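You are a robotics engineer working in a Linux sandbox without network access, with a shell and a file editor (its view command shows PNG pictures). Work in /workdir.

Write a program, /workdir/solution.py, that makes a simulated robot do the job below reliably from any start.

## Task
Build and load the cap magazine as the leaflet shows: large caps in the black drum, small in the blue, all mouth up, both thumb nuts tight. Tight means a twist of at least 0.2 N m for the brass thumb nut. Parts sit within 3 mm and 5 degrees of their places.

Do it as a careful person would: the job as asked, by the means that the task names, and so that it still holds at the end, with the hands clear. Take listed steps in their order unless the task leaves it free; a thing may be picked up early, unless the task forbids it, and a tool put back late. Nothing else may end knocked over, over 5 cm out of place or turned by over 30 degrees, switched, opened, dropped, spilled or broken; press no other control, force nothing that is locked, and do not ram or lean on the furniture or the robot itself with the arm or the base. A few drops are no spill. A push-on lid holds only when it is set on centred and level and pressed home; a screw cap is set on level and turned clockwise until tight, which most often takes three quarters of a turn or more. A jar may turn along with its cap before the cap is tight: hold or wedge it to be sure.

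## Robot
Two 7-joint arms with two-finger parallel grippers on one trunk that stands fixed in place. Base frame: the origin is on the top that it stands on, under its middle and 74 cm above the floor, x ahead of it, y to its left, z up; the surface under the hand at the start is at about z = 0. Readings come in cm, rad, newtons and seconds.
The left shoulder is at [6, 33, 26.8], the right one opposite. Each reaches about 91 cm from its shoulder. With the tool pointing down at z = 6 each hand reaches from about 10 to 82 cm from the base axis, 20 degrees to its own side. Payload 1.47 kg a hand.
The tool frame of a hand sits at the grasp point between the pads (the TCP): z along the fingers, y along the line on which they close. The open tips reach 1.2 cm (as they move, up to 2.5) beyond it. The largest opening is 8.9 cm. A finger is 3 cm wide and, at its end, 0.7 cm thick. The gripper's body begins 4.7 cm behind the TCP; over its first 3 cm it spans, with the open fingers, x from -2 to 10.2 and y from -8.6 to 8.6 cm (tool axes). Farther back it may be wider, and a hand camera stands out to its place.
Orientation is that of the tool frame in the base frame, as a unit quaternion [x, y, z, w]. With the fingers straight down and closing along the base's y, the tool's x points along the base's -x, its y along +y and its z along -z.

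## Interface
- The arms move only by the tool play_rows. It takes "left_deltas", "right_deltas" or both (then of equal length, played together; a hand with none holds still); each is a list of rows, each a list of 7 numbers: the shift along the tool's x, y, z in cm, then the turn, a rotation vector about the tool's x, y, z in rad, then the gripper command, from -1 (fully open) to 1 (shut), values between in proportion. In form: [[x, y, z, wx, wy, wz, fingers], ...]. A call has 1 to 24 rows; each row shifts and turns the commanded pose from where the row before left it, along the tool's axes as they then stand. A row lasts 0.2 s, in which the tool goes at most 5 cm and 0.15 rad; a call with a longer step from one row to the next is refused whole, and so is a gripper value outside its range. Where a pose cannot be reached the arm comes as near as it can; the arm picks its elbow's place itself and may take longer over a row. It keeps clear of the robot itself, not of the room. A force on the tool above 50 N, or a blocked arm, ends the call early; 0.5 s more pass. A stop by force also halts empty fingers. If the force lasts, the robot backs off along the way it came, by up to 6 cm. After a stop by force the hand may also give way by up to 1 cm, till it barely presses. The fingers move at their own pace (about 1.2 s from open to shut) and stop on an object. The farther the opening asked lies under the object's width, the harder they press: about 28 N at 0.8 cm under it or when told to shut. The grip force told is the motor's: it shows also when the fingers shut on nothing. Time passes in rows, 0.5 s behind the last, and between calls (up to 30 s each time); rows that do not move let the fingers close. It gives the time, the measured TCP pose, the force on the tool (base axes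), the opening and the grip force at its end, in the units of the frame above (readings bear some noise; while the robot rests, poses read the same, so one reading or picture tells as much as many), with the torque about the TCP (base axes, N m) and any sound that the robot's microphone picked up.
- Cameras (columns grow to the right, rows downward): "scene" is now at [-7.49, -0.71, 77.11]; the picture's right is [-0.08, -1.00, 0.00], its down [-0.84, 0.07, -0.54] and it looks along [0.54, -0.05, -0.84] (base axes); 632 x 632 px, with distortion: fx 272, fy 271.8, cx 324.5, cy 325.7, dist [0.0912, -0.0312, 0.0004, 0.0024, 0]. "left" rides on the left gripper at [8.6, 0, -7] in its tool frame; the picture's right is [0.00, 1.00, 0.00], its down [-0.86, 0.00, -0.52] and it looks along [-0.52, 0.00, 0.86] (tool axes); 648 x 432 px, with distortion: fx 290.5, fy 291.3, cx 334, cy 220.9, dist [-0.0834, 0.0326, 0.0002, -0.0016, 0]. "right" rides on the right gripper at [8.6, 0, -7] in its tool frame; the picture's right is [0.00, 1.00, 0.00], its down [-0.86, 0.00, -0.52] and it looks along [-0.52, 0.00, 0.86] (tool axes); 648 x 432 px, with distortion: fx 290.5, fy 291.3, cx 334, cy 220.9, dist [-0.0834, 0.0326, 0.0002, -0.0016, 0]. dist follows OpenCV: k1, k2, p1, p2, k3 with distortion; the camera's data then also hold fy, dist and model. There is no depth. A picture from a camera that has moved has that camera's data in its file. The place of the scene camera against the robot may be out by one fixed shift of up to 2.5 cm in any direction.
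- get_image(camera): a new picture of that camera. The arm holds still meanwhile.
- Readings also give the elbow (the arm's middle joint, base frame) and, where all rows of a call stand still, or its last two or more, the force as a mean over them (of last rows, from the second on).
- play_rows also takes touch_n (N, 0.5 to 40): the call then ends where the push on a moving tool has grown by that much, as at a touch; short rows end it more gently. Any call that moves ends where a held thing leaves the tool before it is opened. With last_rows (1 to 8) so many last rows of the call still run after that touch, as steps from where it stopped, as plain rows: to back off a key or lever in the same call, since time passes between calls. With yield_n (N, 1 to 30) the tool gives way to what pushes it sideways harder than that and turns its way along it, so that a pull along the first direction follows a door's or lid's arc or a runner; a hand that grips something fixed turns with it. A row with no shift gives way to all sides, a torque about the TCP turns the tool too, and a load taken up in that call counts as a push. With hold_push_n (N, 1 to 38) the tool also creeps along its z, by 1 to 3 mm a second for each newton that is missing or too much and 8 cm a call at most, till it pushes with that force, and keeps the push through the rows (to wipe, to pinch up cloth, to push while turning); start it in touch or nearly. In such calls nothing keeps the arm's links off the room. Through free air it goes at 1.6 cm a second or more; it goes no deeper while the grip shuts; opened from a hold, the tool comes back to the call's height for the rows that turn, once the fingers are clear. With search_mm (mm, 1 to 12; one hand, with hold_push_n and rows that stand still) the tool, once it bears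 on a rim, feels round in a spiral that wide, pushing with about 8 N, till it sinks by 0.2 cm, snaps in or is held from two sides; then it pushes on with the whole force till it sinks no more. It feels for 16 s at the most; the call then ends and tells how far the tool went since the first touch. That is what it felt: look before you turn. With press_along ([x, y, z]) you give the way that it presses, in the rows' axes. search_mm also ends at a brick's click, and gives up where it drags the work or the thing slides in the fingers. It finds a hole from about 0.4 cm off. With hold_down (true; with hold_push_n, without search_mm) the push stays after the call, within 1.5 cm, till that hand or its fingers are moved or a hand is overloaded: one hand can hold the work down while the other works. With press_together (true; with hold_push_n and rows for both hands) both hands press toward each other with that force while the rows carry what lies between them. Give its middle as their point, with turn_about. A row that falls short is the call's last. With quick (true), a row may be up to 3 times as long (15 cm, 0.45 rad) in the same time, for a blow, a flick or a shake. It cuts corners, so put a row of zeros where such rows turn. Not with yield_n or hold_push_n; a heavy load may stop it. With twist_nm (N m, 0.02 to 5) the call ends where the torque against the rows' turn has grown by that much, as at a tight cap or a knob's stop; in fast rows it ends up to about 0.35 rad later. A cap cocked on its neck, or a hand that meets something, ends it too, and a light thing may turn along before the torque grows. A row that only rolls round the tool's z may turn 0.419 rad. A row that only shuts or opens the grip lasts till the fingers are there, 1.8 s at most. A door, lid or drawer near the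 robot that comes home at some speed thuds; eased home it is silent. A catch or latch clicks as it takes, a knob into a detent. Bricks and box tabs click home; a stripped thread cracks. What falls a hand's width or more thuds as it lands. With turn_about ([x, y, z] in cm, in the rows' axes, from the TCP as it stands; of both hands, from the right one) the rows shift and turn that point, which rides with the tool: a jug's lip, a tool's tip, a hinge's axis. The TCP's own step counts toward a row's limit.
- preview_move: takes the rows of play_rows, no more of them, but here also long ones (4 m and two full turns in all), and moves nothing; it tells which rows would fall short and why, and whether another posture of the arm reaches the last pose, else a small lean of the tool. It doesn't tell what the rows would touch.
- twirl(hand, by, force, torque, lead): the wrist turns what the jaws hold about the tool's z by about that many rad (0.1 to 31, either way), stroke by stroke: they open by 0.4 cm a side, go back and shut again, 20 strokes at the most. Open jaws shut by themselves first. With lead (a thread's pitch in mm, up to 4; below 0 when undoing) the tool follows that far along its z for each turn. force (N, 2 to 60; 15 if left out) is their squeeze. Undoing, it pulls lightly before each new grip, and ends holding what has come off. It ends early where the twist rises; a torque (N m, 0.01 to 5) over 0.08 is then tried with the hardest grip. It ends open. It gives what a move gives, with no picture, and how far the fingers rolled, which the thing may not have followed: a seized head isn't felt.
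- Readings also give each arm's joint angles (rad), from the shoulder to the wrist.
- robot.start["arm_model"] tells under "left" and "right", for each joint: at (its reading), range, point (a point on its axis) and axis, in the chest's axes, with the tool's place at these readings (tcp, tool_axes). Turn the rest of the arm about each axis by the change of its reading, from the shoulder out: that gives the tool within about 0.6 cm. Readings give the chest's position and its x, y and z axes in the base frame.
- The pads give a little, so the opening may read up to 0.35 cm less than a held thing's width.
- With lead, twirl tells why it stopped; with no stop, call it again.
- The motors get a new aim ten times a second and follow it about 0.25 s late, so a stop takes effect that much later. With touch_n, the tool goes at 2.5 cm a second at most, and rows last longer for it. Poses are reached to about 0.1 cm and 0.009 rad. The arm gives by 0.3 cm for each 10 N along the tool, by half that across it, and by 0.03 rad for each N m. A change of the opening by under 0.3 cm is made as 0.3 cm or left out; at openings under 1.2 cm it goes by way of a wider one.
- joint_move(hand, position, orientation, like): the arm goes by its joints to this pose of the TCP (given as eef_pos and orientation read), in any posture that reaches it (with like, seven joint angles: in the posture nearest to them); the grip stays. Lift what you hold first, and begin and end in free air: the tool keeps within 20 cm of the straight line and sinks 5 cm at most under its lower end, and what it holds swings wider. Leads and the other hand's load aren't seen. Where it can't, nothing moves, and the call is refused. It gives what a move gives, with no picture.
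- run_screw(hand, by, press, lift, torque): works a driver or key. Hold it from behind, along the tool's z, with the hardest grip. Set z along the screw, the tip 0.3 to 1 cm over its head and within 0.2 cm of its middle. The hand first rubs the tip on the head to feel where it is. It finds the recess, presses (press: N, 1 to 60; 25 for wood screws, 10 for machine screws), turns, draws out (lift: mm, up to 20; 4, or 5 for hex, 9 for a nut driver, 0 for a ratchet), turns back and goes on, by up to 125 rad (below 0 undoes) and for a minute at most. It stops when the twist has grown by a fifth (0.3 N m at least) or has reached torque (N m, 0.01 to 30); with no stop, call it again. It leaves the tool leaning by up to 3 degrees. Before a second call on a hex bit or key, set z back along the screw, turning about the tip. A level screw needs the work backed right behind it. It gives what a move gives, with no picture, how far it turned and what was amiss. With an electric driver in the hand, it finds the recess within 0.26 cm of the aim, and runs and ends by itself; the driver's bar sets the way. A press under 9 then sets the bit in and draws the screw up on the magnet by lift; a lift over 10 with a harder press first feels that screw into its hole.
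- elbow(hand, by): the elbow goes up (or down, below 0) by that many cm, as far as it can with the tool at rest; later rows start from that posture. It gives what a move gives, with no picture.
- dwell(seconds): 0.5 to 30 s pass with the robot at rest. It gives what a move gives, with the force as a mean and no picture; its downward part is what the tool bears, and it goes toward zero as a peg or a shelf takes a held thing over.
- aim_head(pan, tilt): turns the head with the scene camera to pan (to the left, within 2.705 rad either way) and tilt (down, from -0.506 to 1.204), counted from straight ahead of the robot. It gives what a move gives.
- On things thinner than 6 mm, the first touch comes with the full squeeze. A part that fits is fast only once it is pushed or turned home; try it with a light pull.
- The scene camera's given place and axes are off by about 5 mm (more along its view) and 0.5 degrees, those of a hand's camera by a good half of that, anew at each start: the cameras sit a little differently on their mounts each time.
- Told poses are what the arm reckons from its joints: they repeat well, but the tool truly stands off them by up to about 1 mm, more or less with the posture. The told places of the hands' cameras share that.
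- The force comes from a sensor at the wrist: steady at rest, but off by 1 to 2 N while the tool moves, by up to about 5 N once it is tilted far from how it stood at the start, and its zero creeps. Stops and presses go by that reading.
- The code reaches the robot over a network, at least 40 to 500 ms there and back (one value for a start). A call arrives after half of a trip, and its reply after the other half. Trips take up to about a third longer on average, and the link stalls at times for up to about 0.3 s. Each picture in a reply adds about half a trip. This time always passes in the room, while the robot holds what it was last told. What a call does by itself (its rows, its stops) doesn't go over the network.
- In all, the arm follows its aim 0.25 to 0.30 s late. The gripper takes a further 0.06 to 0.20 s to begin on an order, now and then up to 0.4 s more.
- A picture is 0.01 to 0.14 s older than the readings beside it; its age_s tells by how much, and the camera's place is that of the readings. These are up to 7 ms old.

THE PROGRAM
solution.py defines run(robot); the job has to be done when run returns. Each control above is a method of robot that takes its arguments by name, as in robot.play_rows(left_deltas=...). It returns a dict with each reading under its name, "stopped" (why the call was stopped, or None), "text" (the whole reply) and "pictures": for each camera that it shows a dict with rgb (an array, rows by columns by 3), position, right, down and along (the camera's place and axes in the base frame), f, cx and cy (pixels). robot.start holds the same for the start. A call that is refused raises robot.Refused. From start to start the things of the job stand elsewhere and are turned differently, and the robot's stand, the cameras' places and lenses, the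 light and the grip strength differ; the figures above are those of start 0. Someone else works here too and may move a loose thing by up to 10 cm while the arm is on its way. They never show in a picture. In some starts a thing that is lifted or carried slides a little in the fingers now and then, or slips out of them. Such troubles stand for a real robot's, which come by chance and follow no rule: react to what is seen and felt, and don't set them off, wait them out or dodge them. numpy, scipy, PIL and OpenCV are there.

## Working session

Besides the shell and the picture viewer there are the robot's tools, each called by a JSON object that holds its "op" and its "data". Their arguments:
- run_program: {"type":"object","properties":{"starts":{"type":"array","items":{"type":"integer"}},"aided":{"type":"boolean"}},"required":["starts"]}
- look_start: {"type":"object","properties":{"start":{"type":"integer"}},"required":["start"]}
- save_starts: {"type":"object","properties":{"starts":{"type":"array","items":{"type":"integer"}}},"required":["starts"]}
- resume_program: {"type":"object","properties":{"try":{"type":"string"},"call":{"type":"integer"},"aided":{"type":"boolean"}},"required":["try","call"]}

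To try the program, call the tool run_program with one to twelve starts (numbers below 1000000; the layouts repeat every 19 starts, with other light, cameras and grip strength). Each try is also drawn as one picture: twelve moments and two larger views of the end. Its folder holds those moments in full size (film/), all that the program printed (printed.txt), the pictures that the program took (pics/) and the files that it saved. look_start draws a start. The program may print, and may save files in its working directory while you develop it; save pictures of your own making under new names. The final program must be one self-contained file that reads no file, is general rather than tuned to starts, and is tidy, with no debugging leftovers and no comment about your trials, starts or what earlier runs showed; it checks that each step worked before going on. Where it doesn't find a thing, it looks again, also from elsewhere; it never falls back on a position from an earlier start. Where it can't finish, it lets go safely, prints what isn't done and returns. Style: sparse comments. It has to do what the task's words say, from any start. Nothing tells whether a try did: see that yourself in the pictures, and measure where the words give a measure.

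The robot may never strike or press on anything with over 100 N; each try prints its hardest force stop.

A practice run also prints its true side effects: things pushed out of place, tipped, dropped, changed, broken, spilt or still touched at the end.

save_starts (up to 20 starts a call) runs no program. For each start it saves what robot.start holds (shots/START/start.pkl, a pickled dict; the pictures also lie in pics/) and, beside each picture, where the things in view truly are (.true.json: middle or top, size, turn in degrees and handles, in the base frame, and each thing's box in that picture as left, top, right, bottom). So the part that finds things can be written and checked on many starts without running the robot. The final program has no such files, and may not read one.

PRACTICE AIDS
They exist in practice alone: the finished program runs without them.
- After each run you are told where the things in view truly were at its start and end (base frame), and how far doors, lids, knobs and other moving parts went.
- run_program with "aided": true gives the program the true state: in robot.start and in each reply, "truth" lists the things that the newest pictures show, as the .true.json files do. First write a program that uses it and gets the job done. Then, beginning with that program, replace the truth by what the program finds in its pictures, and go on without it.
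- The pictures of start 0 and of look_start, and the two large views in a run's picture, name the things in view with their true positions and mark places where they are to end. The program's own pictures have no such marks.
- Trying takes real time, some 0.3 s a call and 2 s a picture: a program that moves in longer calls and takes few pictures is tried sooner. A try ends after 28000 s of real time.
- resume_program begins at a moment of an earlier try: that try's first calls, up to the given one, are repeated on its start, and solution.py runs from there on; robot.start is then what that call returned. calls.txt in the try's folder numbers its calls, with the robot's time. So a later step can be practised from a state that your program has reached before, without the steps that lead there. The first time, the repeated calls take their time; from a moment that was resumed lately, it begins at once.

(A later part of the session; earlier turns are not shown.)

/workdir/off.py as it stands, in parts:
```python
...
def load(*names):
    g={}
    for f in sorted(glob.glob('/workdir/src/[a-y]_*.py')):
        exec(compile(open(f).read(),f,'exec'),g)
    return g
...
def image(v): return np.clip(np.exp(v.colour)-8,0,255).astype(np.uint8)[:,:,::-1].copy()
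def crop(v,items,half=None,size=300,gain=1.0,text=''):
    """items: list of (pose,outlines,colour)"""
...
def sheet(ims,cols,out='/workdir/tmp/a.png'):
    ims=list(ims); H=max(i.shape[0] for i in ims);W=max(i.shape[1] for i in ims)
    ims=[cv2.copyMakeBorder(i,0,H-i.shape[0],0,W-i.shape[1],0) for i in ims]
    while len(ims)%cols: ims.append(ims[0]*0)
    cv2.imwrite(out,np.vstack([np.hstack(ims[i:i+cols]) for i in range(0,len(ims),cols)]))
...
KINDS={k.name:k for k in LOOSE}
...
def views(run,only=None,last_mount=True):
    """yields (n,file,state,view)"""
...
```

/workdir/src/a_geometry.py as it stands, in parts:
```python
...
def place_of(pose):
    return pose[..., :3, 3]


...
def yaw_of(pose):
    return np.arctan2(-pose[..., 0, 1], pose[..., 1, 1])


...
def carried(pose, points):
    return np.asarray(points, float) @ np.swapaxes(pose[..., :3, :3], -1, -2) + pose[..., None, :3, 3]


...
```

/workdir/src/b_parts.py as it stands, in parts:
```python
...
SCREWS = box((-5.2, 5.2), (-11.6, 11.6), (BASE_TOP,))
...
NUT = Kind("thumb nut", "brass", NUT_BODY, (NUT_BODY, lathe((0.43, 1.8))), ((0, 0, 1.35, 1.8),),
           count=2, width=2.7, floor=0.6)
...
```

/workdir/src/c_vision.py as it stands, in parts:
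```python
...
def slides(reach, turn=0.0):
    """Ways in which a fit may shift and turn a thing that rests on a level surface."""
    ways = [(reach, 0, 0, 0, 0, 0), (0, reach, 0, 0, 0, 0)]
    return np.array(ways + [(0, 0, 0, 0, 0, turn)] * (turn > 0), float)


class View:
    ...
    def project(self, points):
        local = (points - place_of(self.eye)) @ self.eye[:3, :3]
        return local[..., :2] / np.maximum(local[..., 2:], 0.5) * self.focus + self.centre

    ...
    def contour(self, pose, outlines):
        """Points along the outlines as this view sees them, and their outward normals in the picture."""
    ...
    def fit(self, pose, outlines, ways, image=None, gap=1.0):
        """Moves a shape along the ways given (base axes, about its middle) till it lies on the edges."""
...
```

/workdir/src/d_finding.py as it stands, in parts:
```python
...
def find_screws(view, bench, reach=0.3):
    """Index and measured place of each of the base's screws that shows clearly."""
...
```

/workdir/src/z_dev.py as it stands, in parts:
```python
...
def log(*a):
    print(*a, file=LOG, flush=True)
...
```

```bash
cd /workdir && sed -e 's/ gf=[0-9.]*//; s/ q=\[[^]]*\]//' runs/009_start5/log.txt | cut -c1-190 | grep -v '^    ' | sed -n '5,110p'
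```

```text
[5] picture scene
[6] t=11.7 joint_move l n=0  [17.74 56.2  39.  ] yaw -116.9 tilt 0.4 w=8.87 F=[0.5, -0.1, 0.0]  
[7] t=13.7 joint_move r n=0  [ 17.76 -56.16  38.99] yaw 117.0 tilt 0.1 w=8.87 F=[0.1, 0.3, -0.2]  
[8] t=18.0 play_rows l n=16  [32.75 -0.94 21.86] yaw 135.0 tilt 19.8 w=8.87 F=[0.6, 0.1, 0.0]  
[9] picture left
[10] t=21.8 joint_move l n=0  [31.97 -3.24 11.19] yaw -180.0 tilt 20.1 w=8.87 F=[0.1, 0.0, -0.2]  
[11] picture left
[12] t=26.5 joint_move l n=0  [36.1  -0.16 13.3 ] yaw 75.0 tilt 20.2 w=8.87 F=[0.3, -0.1, 0.1]  
[13] picture left
[14] t=30.3 joint_move l n=0  [32.4  -1.8  14.26] yaw 149.8 tilt 19.8 w=8.87 F=[0.1, -0.2, 0.4]  
[15] picture left
[16] t=34.5 play_rows l n=15  [17.44 56.06 38.89] yaw -117.0 tilt 0.5 w=8.87 F=[0.0, -0.2, -0.1]  
[17] t=37.4 joint_move r n=0  [33.81 -4.52 22.15] yaw -134.9 tilt 20.2 w=8.87 F=[0.6, 0.7, -0.1]  
[18] picture right
[19] t=40.8 joint_move r n=0  [31.72 -2.2  11.28] yaw 165.1 tilt 20.1 w=8.87 F=[0.5, 0.7, 0.3]  
[20] picture right
[21] t=45.8 joint_move r n=0  [35.71 -5.78 13.24] yaw -75.2 tilt 20.1 w=8.87 F=[-0.1, -0.1, 0.5]  
[22] picture right
  calibrate 24 [35.03 -3.1   0.  ] yaw 0.1 tilt 0.0 {'left': (array([-0.03,  0.28, -0.08]), array([0.02, 0.1 , 0.07])), 'right': (array([ 0.06, -0.15,  0.31]), array([ 0.01,  0.2 , -0.08]))}
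  absorb: {'black drum': 1, 'blue drum': 0, 'cover': 1, 'cap holder': 2, 'thumb nut': 1, 'large cap': 2, 'small cap': 6} unseen 1009
  absorb: {'black drum': 1, 'blue drum': 0, 'cover': 1, 'cap holder': 2, 'thumb nut': 1, 'large cap': 4, 'small cap': 5} unseen 989
  absorb: {'black drum': 1, 'blue drum': 0, 'cover': 1, 'cap holder': 2, 'thumb nut': 1, 'large cap': 4, 'small cap': 6} unseen 965
  absorb: {'black drum': 1, 'blue drum': 0, 'cover': 1, 'cap holder': 2, 'thumb nut': 1, 'large cap': 5, 'small cap': 6} unseen 953
  absorb: {'black drum': 1, 'blue drum': 1, 'cover': 1, 'cap holder': 2, 'thumb nut': 1, 'large cap': 5, 'small cap': 6} unseen 898
  absorb: {'black drum': 1, 'blue drum': 1, 'cover': 1, 'cap holder': 2, 'thumb nut': 1, 'large cap': 5, 'small cap': 6} unseen 898
  absorb: {'black drum': 1, 'blue drum': 1, 'cover': 1, 'cap holder': 2, 'thumb nut': 1, 'large cap': 5, 'small cap': 6} unseen 895
[23] t=52.0 joint_move r n=0  [10.57 -5.29 23.16] yaw -29.9 tilt 19.9 w=8.87 F=[-0.1, -0.3, 0.9]  
[24] picture right
  absorb: {'black drum': 1, 'blue drum': 1, 'cover': 1, 'cap holder': 2, 'thumb nut': 1, 'large cap': 5, 'small cap': 6} unseen 638
[25] t=55.9 joint_move r n=0  [ 32.57 -33.14  23.18] yaw -105.0 tilt 20.3 w=8.87 F=[0.0, 0.7, 0.6]  
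[26] picture right
  absorb: {'black drum': 1, 'blue drum': 1, 'cover': 1, 'cap holder': 2, 'thumb nut': 1, 'large cap': 5, 'small cap': 6} unseen 495
[27] t=59.4 joint_move r n=0  [10.72  1.2  23.13] yaw -15.0 tilt 20.0 w=8.87 F=[-0.4, -0.1, 0.7]  
[28] picture right
  absorb: {'black drum': 1, 'blue drum': 1, 'cover': 1, 'cap holder': 2, 'thumb nut': 1, 'large cap': 6, 'small cap': 6} unseen 472
[29] t=62.9 joint_move r n=0  [31.04 33.04 23.21] yaw -60.0 tilt 20.1 w=8.87 F=[0.5, -0.6, 0.6]  
[30] picture right
  absorb: {'black drum': 1, 'blue drum': 1, 'cover': 1, 'cap holder': 2, 'thumb nut': 2, 'large cap': 6, 'small cap': 6} unseen 337
  leaflet [26.13  1.55 -0.  ] yaw 1.3 tilt 0.0
=== mount black drum [35.02  2.5   1.4 ] yaw 0.1 tilt 0.0
  plan black drum ('right', np.float64(0.27), '[49.56 14.67  3.99] yaw -75.0 tilt 0.0')
[31] t=65.3 play_rows r n=1  [31.01 33.02 23.2 ] yaw -59.8 tilt 20.1 w=3.47 F=[0.4, -0.4, 0.6]  
[32] t=67.2 joint_move r n=0  [49.51 14.72  8.31] yaw -74.9 tilt 0.0 w=3.47 F=[-0.5, 0.5, 0.2]  
[33] picture right
  absorb: {'black drum': 1, 'blue drum': 1, 'cover': 1, 'cap holder': 2, 'thumb nut': 2, 'large cap': 6, 'small cap': 6} unseen 334
  examine black drum [49.59 14.59  0.  ] yaw 2.7 tilt 0.0 0.54 moved 0.08 TRUE black drum d=[ 0.01  0.11 -0.  ] dyaw 0.3 tilt 0
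  plan black drum ('right', np.float64(0.05), '[49.59 14.59  3.99] yaw -72.3 tilt 0.0')
[34] t=69.3 play_rows r n=1  [49.68 14.57  5.85] yaw -72.6 tilt 0.1 w=3.47 F=[-0.3, 0.2, 0.4]  
[35] t=70.7 play_rows r n=4 {'touch_n': 5} [49.57 14.57  4.02] yaw -72.2 tilt 0.0 w=3.47 F=[0.0, 0.1, 0.6]  
[36] t=72.8 play_rows r n=1  [49.6  14.59  4.02] yaw -72.2 tilt 0.2 w=2.58 F=[0.0, 0.4, 2.2]  
[37] t=74.2 play_rows r n=3  [49.53 14.55  8.13] yaw -72.2 tilt 0.0 w=2.58 F=[-0.1, 0.2, -1.1]  
[38] t=76.3 play_rows r n=7  [35.05  2.5  10.42] yaw -74.9 tilt 0.4 w=2.58 F=[0.1, 0.5, -0.8]  
[39] picture right
  held black drum fit shift [0. 0. 0.] TRUE black drum d=[-0.04  0.08 -0.  ] dyaw -0.0 tilt 0
[40] t=77.5 play_rows r n=1 {'touch_n': 5} [35.02  2.46 10.  ] yaw -74.4 tilt 0.4 w=2.58 F=[-0.1, 0.4, -0.8]  
[41] t=82.2 play_rows r n=19 {'touch_n': 5} [35.05  2.51  5.43] yaw -74.8 tilt 0.2 w=2.58 F=[-0.6, 0.0, 0.8] STOP stopped in row 19 (right hand): the force on the tool changed by as much as 
[42] t=83.4 play_rows r n=1  [35.05  2.51  5.42] yaw -74.8 tilt 0.2 w=3.54 F=[-0.3, 0.2, 0.4]  
[43] t=84.8 play_rows r n=4  [34.97  2.52 10.11] yaw -74.9 tilt 0.2 w=3.54 F=[-0.3, 0.2, 0.1]  
[44] picture right
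  inspect black drum (array([0.01, 0.02, 0.  ]), 0.8) TRUE black drum d=[-0.02  0.1   0.  ] dyaw -0.1 tilt 0
=== mount blue drum [35.04 -8.7   1.4 ] yaw 0.1 tilt 0.0
  plan blue drum ('right', np.float64(0.49), '[ 52.81 -27.13   3.99] yaw -120.0 tilt 0.0')
[45] t=86.0 play_rows r n=1  [35.    2.53 10.1 ] yaw -74.8 tilt 0.2 w=3.54 F=[-0.7, 0.1, 0.1]  
[46] t=87.7 joint_move r n=0  [ 52.82 -27.2   10.08] yaw -119.7 tilt 0.1 w=3.54 F=[-0.5, 0.5, 0.3]  
[47] t=88.5 play_rows r n=1  [ 52.76 -27.06   8.16] yaw -120.2 tilt 0.3 w=3.54 F=[-0.3, 0.4, 0.5]  
[48] picture right
  absorb: {'black drum': 0, 'blue drum': 1, 'cover': 1, 'cap holder': 2, 'thumb nut': 2, 'large cap': 6, 'small cap': 6} unseen 322
  examine blue drum [ 52.75 -27.18   0.  ] yaw 14.6 tilt 0.0 0.66 moved 0.08 TRUE blue drum d=[-0.05  0.08  0.  ] dyaw -0.6 tilt 0
  plan blue drum ('right', np.float64(0.12), '[ 52.75 -27.18   3.99] yaw -120.4 tilt 0.0')
[49] t=89.8 play_rows r n=1  [ 52.81 -27.16   5.95] yaw -120.7 tilt 0.1 w=3.54 F=[-0.4, 0.2, 0.5]  
[50] t=91.2 play_rows r n=4 {'touch_n': 5} [ 52.7  -27.16   4.02] yaw -120.2 tilt 0.1 w=3.54 F=[-0.6, 0.0, 1.0]  
[51] t=92.4 play_rows r n=1  [ 52.71 -27.15   4.03] yaw -120.2 tilt 0.1 w=2.58 F=[-0.4, -0.2, 1.0]  
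[52] t=93.6 play_rows r n=3  [ 52.74 -27.18   8.17] yaw -120.2 tilt 0.0 w=2.58 F=[-0.4, 0.2, -1.1]  
[53] t=96.1 play_rows r n=9  [35.   -8.63 10.32] yaw -75.0 tilt 0.4 w=2.58 F=[-0.4, 0.5, -1.0]  
[54] picture right
  held blue drum fit shift [0. 0. 0.] TRUE blue drum d=[-0.02  0.04  0.01] dyaw -0.7 tilt 0
[55] t=97.0 play_rows r n=1 {'touch_n': 5} [35.11 -8.74  9.93] yaw -74.4 tilt 0.4 w=2.58 F=[-0.4, 0.0, -0.7]  
[56] t=101.7 play_rows r n=19 {'touch_n': 5} [35.04 -8.68  5.44] yaw -74.3 tilt 0.2 w=2.58 F=[-0.4, -0.4, 0.1] STOP stopped in row 19 (right hand): the force on the tool changed by as much a
[57] t=102.7 play_rows r n=1  [35.04 -8.67  5.44] yaw -74.4 tilt 0.2 w=3.54 F=[-0.3, -0.1, 0.7]  
[58] t=104.1 play_rows r n=4  [35.01 -8.67 10.11] yaw -74.4 tilt 0.3 w=3.54 F=[-0.6, 0.3, 0.0]  
[59] picture right
  inspect blue drum (array([ 0.02, -0.05,  0.  ]), 0.79) TRUE blue drum d=[-0.04  0.1   0.  ] dyaw -0.1 tilt 0
=== mount large cap [35.02 -1.1   1.8 ] yaw -89.9 tilt 0.0
  plan large cap None
  TROUBLE in mount: there is no way to take the large cap
[60] t=106.8 play_rows r n=1  [35.02 -8.66 10.1 ] yaw -74.4 tilt 0.2 w=5.44 F=[-0.6, 0.2, 0.0]  
[61] t=107.9 play_rows r n=3  [34.95 -8.71 14.29] yaw -74.3 tilt 0.1 w=5.44 F=[-0.5, -0.1, 0.1]  
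=== mount large cap [35.02 -1.1   1.8 ] yaw -89.9 tilt 0.0
  plan large cap None
  TROUBLE in mount: there is no way to take the large cap
[62] t=111.1 play_rows r n=1  [34.98 -8.7  14.27] yaw -74.5 tilt 0.2 w=7.31 F=[-0.4, 0.0, 0.3]  
[63] t=112.3 play_rows r n=3  [35.   -8.67 18.49] yaw -74.5 tilt 0.2 w=7.31 F=[-0.6, 0.4, 0.3]  
=== mount large cap [35.02 -1.1   1.8 ] yaw -89.9 tilt 0.0
  plan large cap None
  TROUBLE in mount: there is no way to take the large cap
[64] t=114.6 play_rows r n=1  [34.99 -8.67 18.49] yaw -74.5 tilt 0.2 w=8.87 F=[-0.4, 0.4, 0.5]  
[65] t=115.8 play_rows r n=3  [35.03 -8.69 22.68] yaw -74.5 tilt 0.2 w=8.87 F=[-0.4, 0.0, 0.2]  
=== mount large cap [38.14  0.7   1.8 ] yaw -29.9 tilt 0.0
  plan large cap None
  TROUBLE in mount: there is no way to take the large cap
[66] t=118.0 play_rows r n=1  [35.03 -8.68 22.72] yaw -74.5 tilt 0.2 w=8.87 F=[-0.2, -0.3, 0.2]  
[67] t=119.2 play_rows r n=3  [35.   -8.67 26.91] yaw -74.5 tilt 0.2 w=8.87 F=[-0.3, 0.0, 0.7]  
=== mount large cap [38.14  0.7   1.8 ] yaw -29.9 tilt 0.0
  plan large cap None
  TROUBLE in mount: there is no way to take the large cap
[68] t=121.2 play_rows r n=1  [35.   -8.67 26.89] yaw -74.5 tilt 0.2 w=8.87 F=[-0.4, -0.1, 0.7]  
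```

```bash
cd /workdir && cat > lg.sh <<'EOF'
#!/bin/bash
# lg.sh run : compact log
sed -e 's/ gf=[0-9.]*//; s/ q=\[[^]]*\]//; s/np.float64//g; s/play_rows/rows/; s/stopped in row/row/; s/ ([a-z]* hand): the force on the tool changed.*/ touch/; s/  */ /g' /workdir/runs/$1*/log.txt | grep -v 'absorb:\|\] picture' | cut -c1-${2:-170}
EOF
chmod +x lg.sh; ./lg.sh 009_start5 | sed -n '/=== mount cover/,$p'
```

```text
=== mount cover [35.03 -3.1 4.1 ] yaw 0.1 tilt 0.0
 plan cover ('right', (0.89), '[50.5 -4.17 3.7 ] yaw -168.6 tilt 0.0')
[132] t=227.9 rows r n=1 [34.05 -9.17 60.37] yaw -75.3 tilt 0.9 w=3.4 F=[-0.5, -0.1, 0.5] 
[133] t=230.5 joint_move r n=0 [50.46 -4.16 7.88] yaw -168.7 tilt 0.2 w=3.4 F=[-0.2, 0.2, 0.7] 
 examine cover [50.5 -4.22 0. ] yaw 11.4 tilt 0.0 0.58 moved 0.05 TRUE clear cover d=[-0. 0.12 0.05] dyaw -0.4 tilt 0
 plan cover ('right', (0.15), '[50.5 -4.22 3.7 ] yaw -168.6 tilt 0.0')
[135] t=231.9 rows r n=1 [50.56 -4.22 6.45] yaw -168.7 tilt 0.2 w=3.4 F=[-0.6, 0.0, 0.6] 
[136] t=233.7 rows r n=6 {'touch_n': 5} [50.47 -4.24 3.61] yaw -168.1 tilt 0.3 w=3.4 F=[-0.2, 0.0, 0.6] 
[137] t=235.1 rows r n=1 [50.49 -4.24 3.64] yaw -168.2 tilt 0.6 w=2.41 F=[-0.6, -0.2, 0.6] 
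[138] t=236.2 rows r n=3 [50.53 -4.19 7.93] yaw -168.1 tilt 0.6 w=2.41 F=[-0.2, -0.1, -0.7] 
[139] t=238.2 rows r n=6 [34.99 -3.08 9.97] yaw -179.7 tilt 0.3 w=2.41 F=[-0.5, -0.2, -0.9] 
 held cover fit shift [0. 0. 0.] TRUE clear cover d=[ 0.01 -0.04 0.02] dyaw -2.9 tilt 0
[141] t=239.1 rows r n=1 {'touch_n': 5} [35.01 -3.17 9.5 ] yaw -179.7 tilt 0.6 w=2.41 F=[-0.1, -0.4, -1.4] 
[142] t=240.7 rows r n=8 {'touch_n': 5} [35.07 -3.02 9.12] yaw -179.4 tilt 1.1 w=2.41 F=[-0.7, 0.2, -0.6] STOP row 5 touch
[143] t=249.0 rows r n=1 {'hold_push_n': 8, 'search_mm': 4, 'press_along': [-0.016057992750906133, 0.011918510186226104, 0.9998000249968755]} [35.03 -3.06 7.6 ] yaw -177.
[144] t=250.0 rows r n=1 [35.03 -3.05 7.6 ] yaw -177.6 tilt 0.1 w=3.37 F=[-0.4, 0.0, 0.7] 
[145] t=251.4 rows r n=4 [34.99 -3.04 12.34] yaw -177.5 tilt 0.1 w=3.37 F=[-0.5, 0.1, 0.5] 
 inspect cover (array([ 0.08, -0.02, 0. ]), 0.67) TRUE clear cover d=[ 0.07 0.1 -0.05] dyaw -0.1 tilt 0
=== mount thumb nut [35.02 2.5 4.6 ] yaw 0.1 tilt 0.0
 plan thumb nut ('right', (0.46), '[40.86 14.47 3.09] yaw -165.0 tilt 0.0')
[147] t=253.4 joint_move r n=0 [40.86 14.47 7.23] yaw -165.3 tilt 0.1 w=3.37 F=[-0.9, 0.4, 0.5] 
 examine thumb nut [40.89 14.43 0. ] yaw -0.0 tilt 0.0 0.76 moved 0.05 TRUE brass thumb nut d=[-0.09 0.17 0. ] dyaw 0.0 tilt 0
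 plan thumb nut ('right', (0.3), '[40.89 14.43 3.09] yaw -165.0 tilt 0.0')
[149] t=255.3 rows r n=1 [40.93 14.46 5.16] yaw -164.8 tilt 0.1 w=3.67 F=[-0.7, -0.1, 0.2] 
[150] t=256.9 rows r n=5 {'touch_n': 5} [40.84 14.39 3.1 ] yaw -164.8 tilt 0.2 w=3.67 F=[-0.8, 0.0, 0.5] 
[151] t=258.8 rows r n=1 [40.86 14.39 3.12] yaw -164.8 tilt 0.5 w=2.69 F=[-0.8, 0.4, 0.3] 
[152] t=260.0 rows r n=3 [40.81 14.38 7.26] yaw -164.8 tilt 0.4 w=2.69 F=[-0.8, 0.2, -0.3] 
[153] t=261.7 rows r n=5 [34.98 2.44 9.51] yaw -164.9 tilt 0.5 w=2.69 F=[-0.5, -0.3, 0.0] 
 held thumb nut fit shift [0. 0. 0.] TRUE brass thumb nut d=[ 2.28 34.85 -6.39] dyaw 0.0 tilt 0
[155] t=262.6 rows r n=1 {'touch_n': 5} [35.03 2.55 9.04] yaw -164.4 tilt 0.3 w=2.69 F=[-0.8, -0.1, -0.2] 
[156] t=264.0 rows r n=6 {'touch_n': 5} [34.95 2.56 8.45] yaw -164.8 tilt 0.4 w=2.69 F=[-0.6, 0.3, 1.0] STOP row 5 touch
[157] t=327.2 twirl r n=0 {'by': 31, 'force': 15, 'torque': 0.3, 'lead': 1.25} [35.07 2.54 8.05] yaw 74.9 tilt 0.7 w=4.11 F=[-0.8, 0.6, 0.7] {'fingers rolled': 17.802, 's
[158] t=388.9 twirl r n=0 {'by': 31, 'force': 15, 'torque': 0.3, 'lead': 1.25} [34.99 2.51 7.74] yaw 74.6 tilt 0.5 w=4.11 F=[-0.4, 0.0, 0.2] {'fingers rolled': 15.708, 's
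[159] t=458.1 twirl r n=0 {'by': 31, 'force': 15, 'torque': 0.3, 'lead': 1.25} [34.99 2.62 7.59] yaw -43.4 tilt 0.3 w=4.11 F=[-1.1, -0.5, 0.3] STOP the twist at the wrist
[160] t=459.1 rows r n=1 [34.99 2.62 7.58] yaw -43.4 tilt 0.3 w=3.64 F=[-1.1, -0.4, 0.3] 
[161] t=460.5 rows r n=4 [34.94 2.63 12.25] yaw -43.4 tilt 0.3 w=3.6 F=[-0.9, -0.3, 0.1] 
 inspect thumb nut (array([0. , 0.04, 0. ]), 0.81) TRUE brass thumb nut d=[-0.02 0.1 0. ] dyaw 0.0 tilt 0
=== mount thumb nut [35.04 -8.7 4.6 ] yaw 0.1 tilt 0.0
 plan thumb nut ('left', (1.73), '[37.32 37.18 3.09] yaw -165.0 tilt 0.0')
[163] t=466.5 rows r n=24 [ 18.4 -53.8 37.99] yaw 124.9 tilt 0.1 w=3.6 F=[-1.0, -0.1, 0.6] 
[164] t=467.3 rows r n=1 [ 17.75 -56.17 39.06] yaw 117.1 tilt 0.1 w=3.64 F=[-0.8, 0.1, 0.4] 
[165] t=469.0 rows l n=1 [17.4 56.06 38.88] yaw -117.1 tilt 0.3 w=3.67 F=[-0.2, 0.1, 0.2] 
[166] t=471.3 joint_move l n=0 [37.33 37.15 7.3 ] yaw -164.9 tilt 0.1 w=3.67 F=[-0.1, 0.5, 0.1] 
 examine thumb nut [37.47 37.23 0. ] yaw -0.0 tilt 0.0 0.81 moved 0.15 TRUE brass thumb nut d=[-0.17 0.07 0. ] dyaw 0.0 tilt 0
 plan thumb nut ('left', (0.57), '[37.47 37.23 3.09] yaw -165.0 tilt 0.0')
[168] t=472.8 rows l n=1 [37.44 37.3 5.07] yaw -164.8 tilt 0.1 w=3.67 F=[-0.6, 0.3, 0.4] 
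[169] t=474.2 rows l n=4 {'touch_n': 5} [37.52 37.16 3.11] yaw -165.4 tilt 0.5 w=3.67 F=[-0.1, 0.5, 0.3] 
[170] t=476.1 rows l n=1 [37.51 37.17 3.1 ] yaw -165.4 tilt 0.5 w=2.69 F=[-0.3, 0.4, 0.5] 
[171] t=477.3 rows l n=3 [37.45 37.16 7.32] yaw -165.3 tilt 0.5 w=1.63 F=[-0.2, 0.4, 0.2] STOP row 3 (left hand): the held thing left the tool; the commanded pose is now 
 TROUBLE in mount: row 3 (left hand): the held thing left the tool; the commanded pose is now the measured one
[172] t=478.5 rows l n=1 [37.46 37.16 7.32] yaw -165.4 tilt 0.5 w=3.43 F=[-0.3, 0.3, 0.3] 
[173] t=479.7 rows l n=3 [37.41 37.17 11.5 ] yaw -165.4 tilt 0.5 w=3.43 F=[0.0, 0.5, 0.3] 
[174] t=482.2 rows l n=3 [34.4 37.17 23.17] yaw -165.1 tilt 19.8 w=8.81 F=[0.0, 0.5, 0.3] 
=== mount thumb nut [35.04 -8.7 4.6 ] yaw 0.1 tilt 0.0
 plan thumb nut ('left', (0.7), '[37.45 37.11 3.09] yaw -165.0 tilt 0.0')
[176] t=484.0 rows l n=4 [37.51 37.18 7.31] yaw -164.9 tilt 0.3 w=3.6 F=[-0.2, 0.9, 0.3] 
 examine thumb nut [37.44 37.13 0. ] yaw -0.0 tilt 0.0 0.83 moved 0.02 TRUE brass thumb nut d=[-0.14 0.07 0. ] dyaw 0.0 tilt 0
 plan thumb nut ('left', (0.57), '[37.44 37.13 3.09] yaw -165.0 tilt 0.0')
[178] t=485.5 rows l n=1 [37.36 37.1 5.07] yaw -164.9 tilt 0.2 w=3.6 F=[-0.4, 0.6, -0.2] 
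[179] t=486.9 rows l n=4 {'touch_n': 5} [37.53 37.12 3.07] yaw -164.8 tilt 0.2 w=3.6 F=[0.1, 0.3, 0.3] 
[180] t=488.1 rows l n=1 [37.53 37.12 3.07] yaw -164.8 tilt 0.2 w=2.69 F=[-0.1, 0.3, 0.6] 
[181] t=489.2 rows l n=3 [37.49 37.13 7.26] yaw -164.8 tilt 0.2 w=2.69 F=[-0.3, 0.4, -0.2] 
[182] t=493.3 rows l n=17 [35.07 -8.77 9.38] yaw 135.2 tilt 0.0 w=2.69 F=[-0.2, 0.3, 0.0] 
 held thumb nut fit shift [0. 0. 0.] TRUE brass thumb nut d=[-0.11 0.11 -0.01] dyaw 0.0 tilt 0
[184] t=494.3 rows l n=1 {'touch_n': 5} [35.07 -8.79 8.95] yaw 135.2 tilt 0.0 w=2.69 F=[-0.3, 0.5, -0.5] 
[185] t=495.9 rows l n=6 {'touch_n': 5} [35.1 -8.77 8.37] yaw 135.2 tilt 0.4 w=2.69 F=[-0.7, 0.4, 0.6] STOP row 5 touch
[186] t=559.8 twirl l n=0 {'by': 31, 'force': 15, 'torque': 0.3, 'lead': 1.25} [34.92 -8.61 8.04] yaw -65.3 tilt 0.9 w=4.11 F=[-0.4, 0.6, 0.3] {'fingers rolled': 19.199, 
[187] t=621.2 twirl l n=0 {'by': 31, 'force': 15, 'torque': 0.3, 'lead': 1.25} [34.89 -8.65 7.92] yaw -65.3 tilt 1.3 w=4.11 F=[-0.3, 0.5, 0.1] {'fingers rolled': 15.708, 
[188] t=646.0 twirl l n=0 {'by': 31, 'force': 15, 'torque': 0.3, 'lead': 1.25} [34.97 -8.64 7.84] yaw -8.4 tilt 1.0 w=4.11 F=[-0.2, 0.6, 0.3] STOP the twist at the wrist 
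[189] t=647.0 rows l n=1 [34.97 -8.64 7.83] yaw -8.4 tilt 1.0 w=3.64 F=[-0.2, 0.7, 0.5] 
[190] t=648.4 rows l n=4 [35.02 -8.62 12.52] yaw -8.4 tilt 1.0 w=3.64 F=[-0.1, 0.6, 0.0] 
 inspect thumb nut (array([-0.22, 0.22, 0. ]), 0.78) TRUE brass thumb nut d=[-0.04 0.1 0. ] dyaw 0.0 tilt 0
[192] t=654.2 rows l n=24 [22.03 39.89 32.49] yaw -179.8 tilt 0.4 w=3.64 F=[-0.7, 0.4, 0.1] 
[193] t=656.5 rows l n=8 [17.66 56.1 39.13] yaw -117.1 tilt 0.2 w=3.64 F=[-0.2, 0.8, -0.2] 
```

```bash
cd /workdir && cat > tmp/h.py <<'EOF'
import sys; sys.path.insert(0,'/workdir')
from off import *
ims=[]
for n,f,s,v in views('009_start5',only=(39,140,146,154,191,44)):
    im=image(v); im=(im*(.7+.3*v.open)[...,None]).astype(np.uint8)
    items=[]
    if s['load']: items.append((s['pose']@s['load'][1],KINDS[s['load'][0]].edges))
    else: items.append((s['mounted'][-1][1],KINDS[s['mounted'][-1][0]].edges))
    for T,outs in items:
        p,_=v.contour(T,outs)
        for q in v.project(carried(T,p)): cv2.circle(im,tuple(int(x) for x in (q*8).round()),8,(0,255,0),-1,cv2.LINE_AA,3)
    cv2.putText(im,str(n),(5,20),0,.6,(0,0,255),2); ims.append(im)
sheet(ims,2)
EOF
python tmp/h.py
```

```text
(no output)
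```

View /workdir/tmp/a.png

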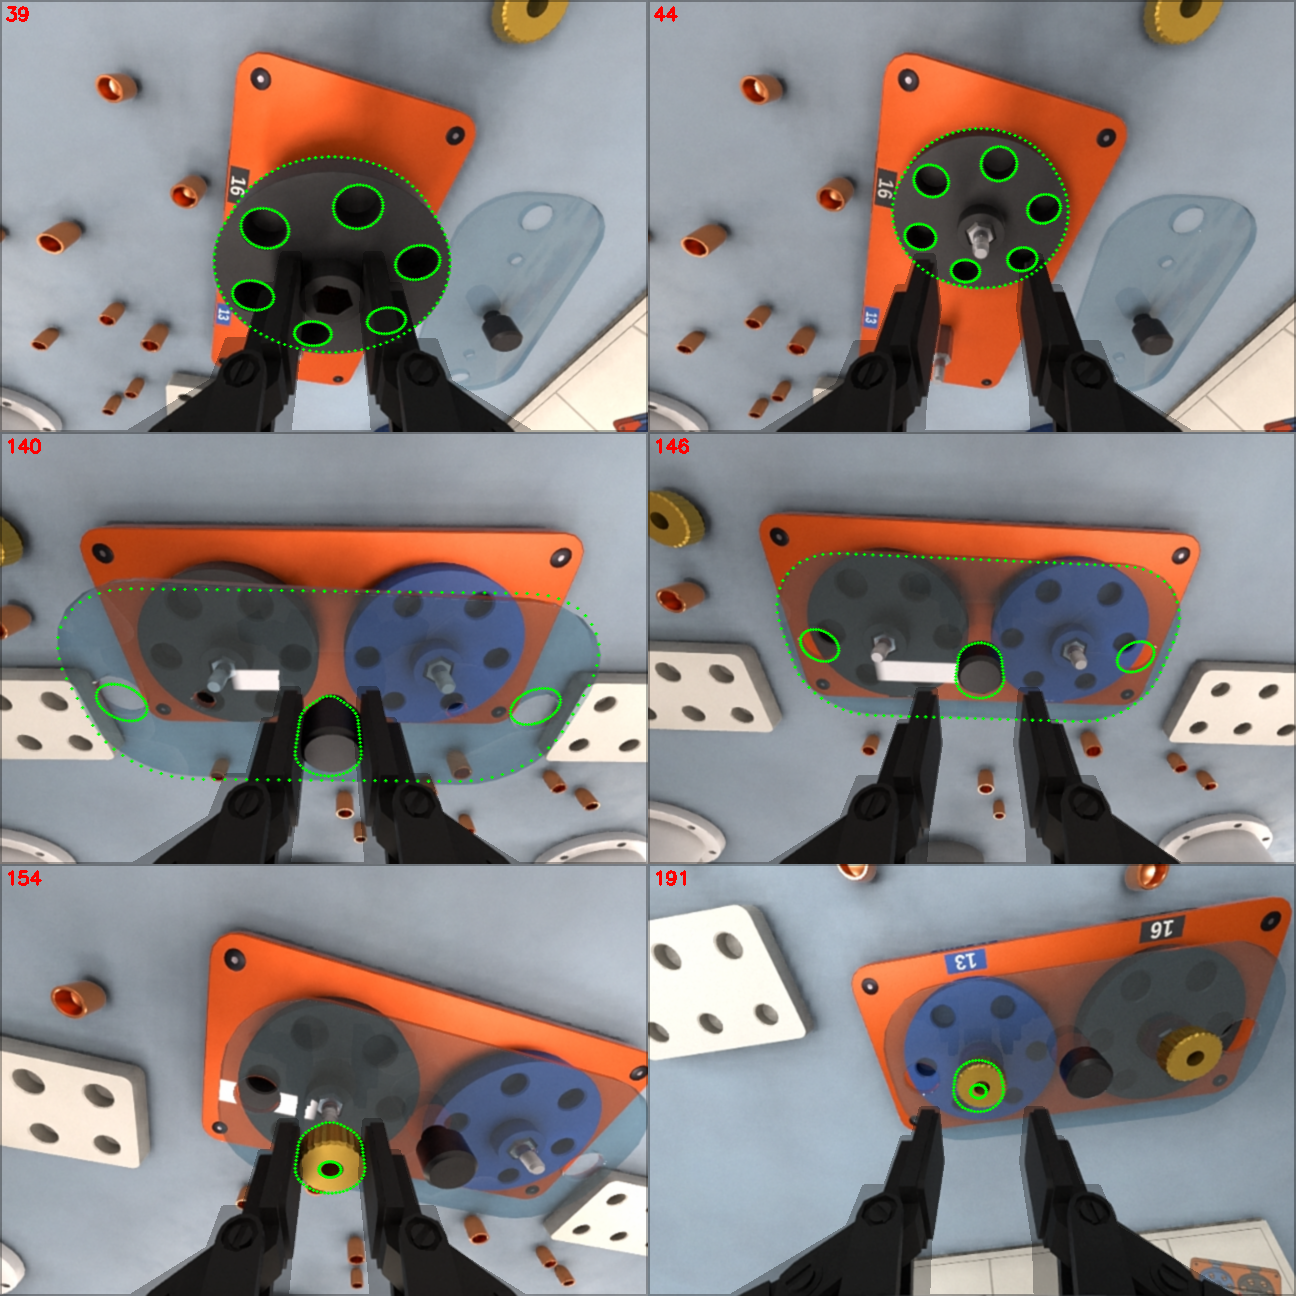

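```bash
cd /workdir && cat > tmp/res.py <<'EOF'
import sys; sys.path.insert(0,'/workdir')
from off import *
run=sys.argv[1]
S=list(views(run)); bench=S[-1][2]['bench']
for n,f,s,v in S:
    sc=find_screws(v,bench,0.2)
    if sc: print(n,s['side'],'yaw %.0f'%np.degrees(yaw_of(s['pose'])),[(i,(p-carried(bench,SCREWS)[i])[:2].round(2).tolist()) for i,p in sc])
n,f,s,v=S[-1]
print(json.load(open(f[:-4]+'.json')))
T=s['mounted'][-1][1]
for ways in (slides(.3),np.array([(0,0,.5,0,0,0)])):
    p,sc,se=v.fit(T,NUT.edges,ways); print(place_of(p)-place_of(T),sc)
sheet([crop(v,[(T,NUT.edges,(0,255,0))],size=400),crop(v,[(s['mounted'][-2][1],NUT.edges,(0,255,0))],size=400)],2)
EOF
python tmp/res.py 009_start5
```

```text
9 left yaw 135 [(0, [0.0, 0.0]), (1, [0.02, 0.0]), (2, [0.02, 0.0]), (3, [0.0, 0.03])]
11 left yaw -180 [(0, [0.01, 0.01]), (1, [0.01, 0.06]), (2, [0.02, 0.01]), (3, [0.02, 0.06])]
13 left yaw 75 [(2, [-0.15, 0.09]), (3, [-0.16, 0.04])]
15 left yaw 150 [(0, [-0.03, 0.0]), (1, [0.0, -0.03]), (2, [-0.04, -0.01]), (3, [-0.04, -0.03])]
18 right yaw -135 [(0, [0.0, 0.03]), (1, [0.02, 0.03]), (2, [0.0, 0.0]), (3, [0.0, 0.0])]
20 right yaw 165 [(0, [0.01, -0.01]), (2, [0.0, -0.03]), (3, [0.01, 0.0])]
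22 right yaw -75 [(0, [0.01, 0.0]), (1, [0.01, -0.01]), (2, [-0.01, 0.0]), (3, [0.0, -0.01])]
24 right yaw -30 [(0, [0.0, 0.0]), (1, [-0.05, 0.0]), (3, [-0.08, 0.0])]
26 right yaw -105 [(0, [-0.05, 0.0]), (2, [-0.05, -0.03])]
28 right yaw -15 [(0, [-0.03, 0.0]), (1, [-0.03, -0.03])]
30 right yaw -60 [(1, [0.05, -0.03]), (3, [0.05, -0.03])]
33 right yaw -75 [(3, [0.04, -0.04])]
39 right yaw -75 [(1, [0.0, -0.03]), (3, [-0.01, -0.04])]
44 right yaw -75 [(1, [0.04, 0.01]), (3, [0.04, 0.0])]
59 right yaw -74 [(0, [-0.01, -0.03])]
140 right yaw -180 [(0, [0.01, 0.01]), (1, [0.04, -0.04]), (2, [-0.02, -0.01]), (3, [-0.01, -0.04])]
146 right yaw -177 [(0, [0.03, 0.01]), (1, [0.05, 0.01]), (2, [0.01, -0.01]), (3, [0.04, -0.01])]
148 right yaw -165 [(3, [0.06, -0.03])]
154 right yaw -165 [(1, [0.06, 0.01]), (3, [0.04, 0.0])]
162 right yaw -43 [(0, [0.0, -0.05]), (1, [0.01, 0.0]), (3, [0.01, 0.0])]
175 left yaw -165 [(1, [0.2, 0.03]), (3, [0.2, -0.03])]
183 left yaw 135 [(0, [-0.05, 0.01]), (2, [-0.09, 0.01])]
191 left yaw -8 [(0, [-0.17, 0.21]), (1, [-0.16, 0.2]), (3, [-0.21, 0.17])]
{'position': [26.5, -7.45, 19.52], 'right': [0.145, 0.9893, 0.0167], 'down': [0.8459, -0.1327, 0.5166], 'along': [0.5133, -0.0608, -0.8561], 'f': 290.5, 'cx': 334.0, 'cy': 220.9, 'fy': 291.3, 'dist': [-0.0834, 0.0326, 0.0002, -0.0016, 0], 'model': 'radial', 'age_s': 0.038}
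[-0.22  0.22  0.  ] 0.7826371192932129
[ 0.    0.   -0.39] 0.5897182822227478
```

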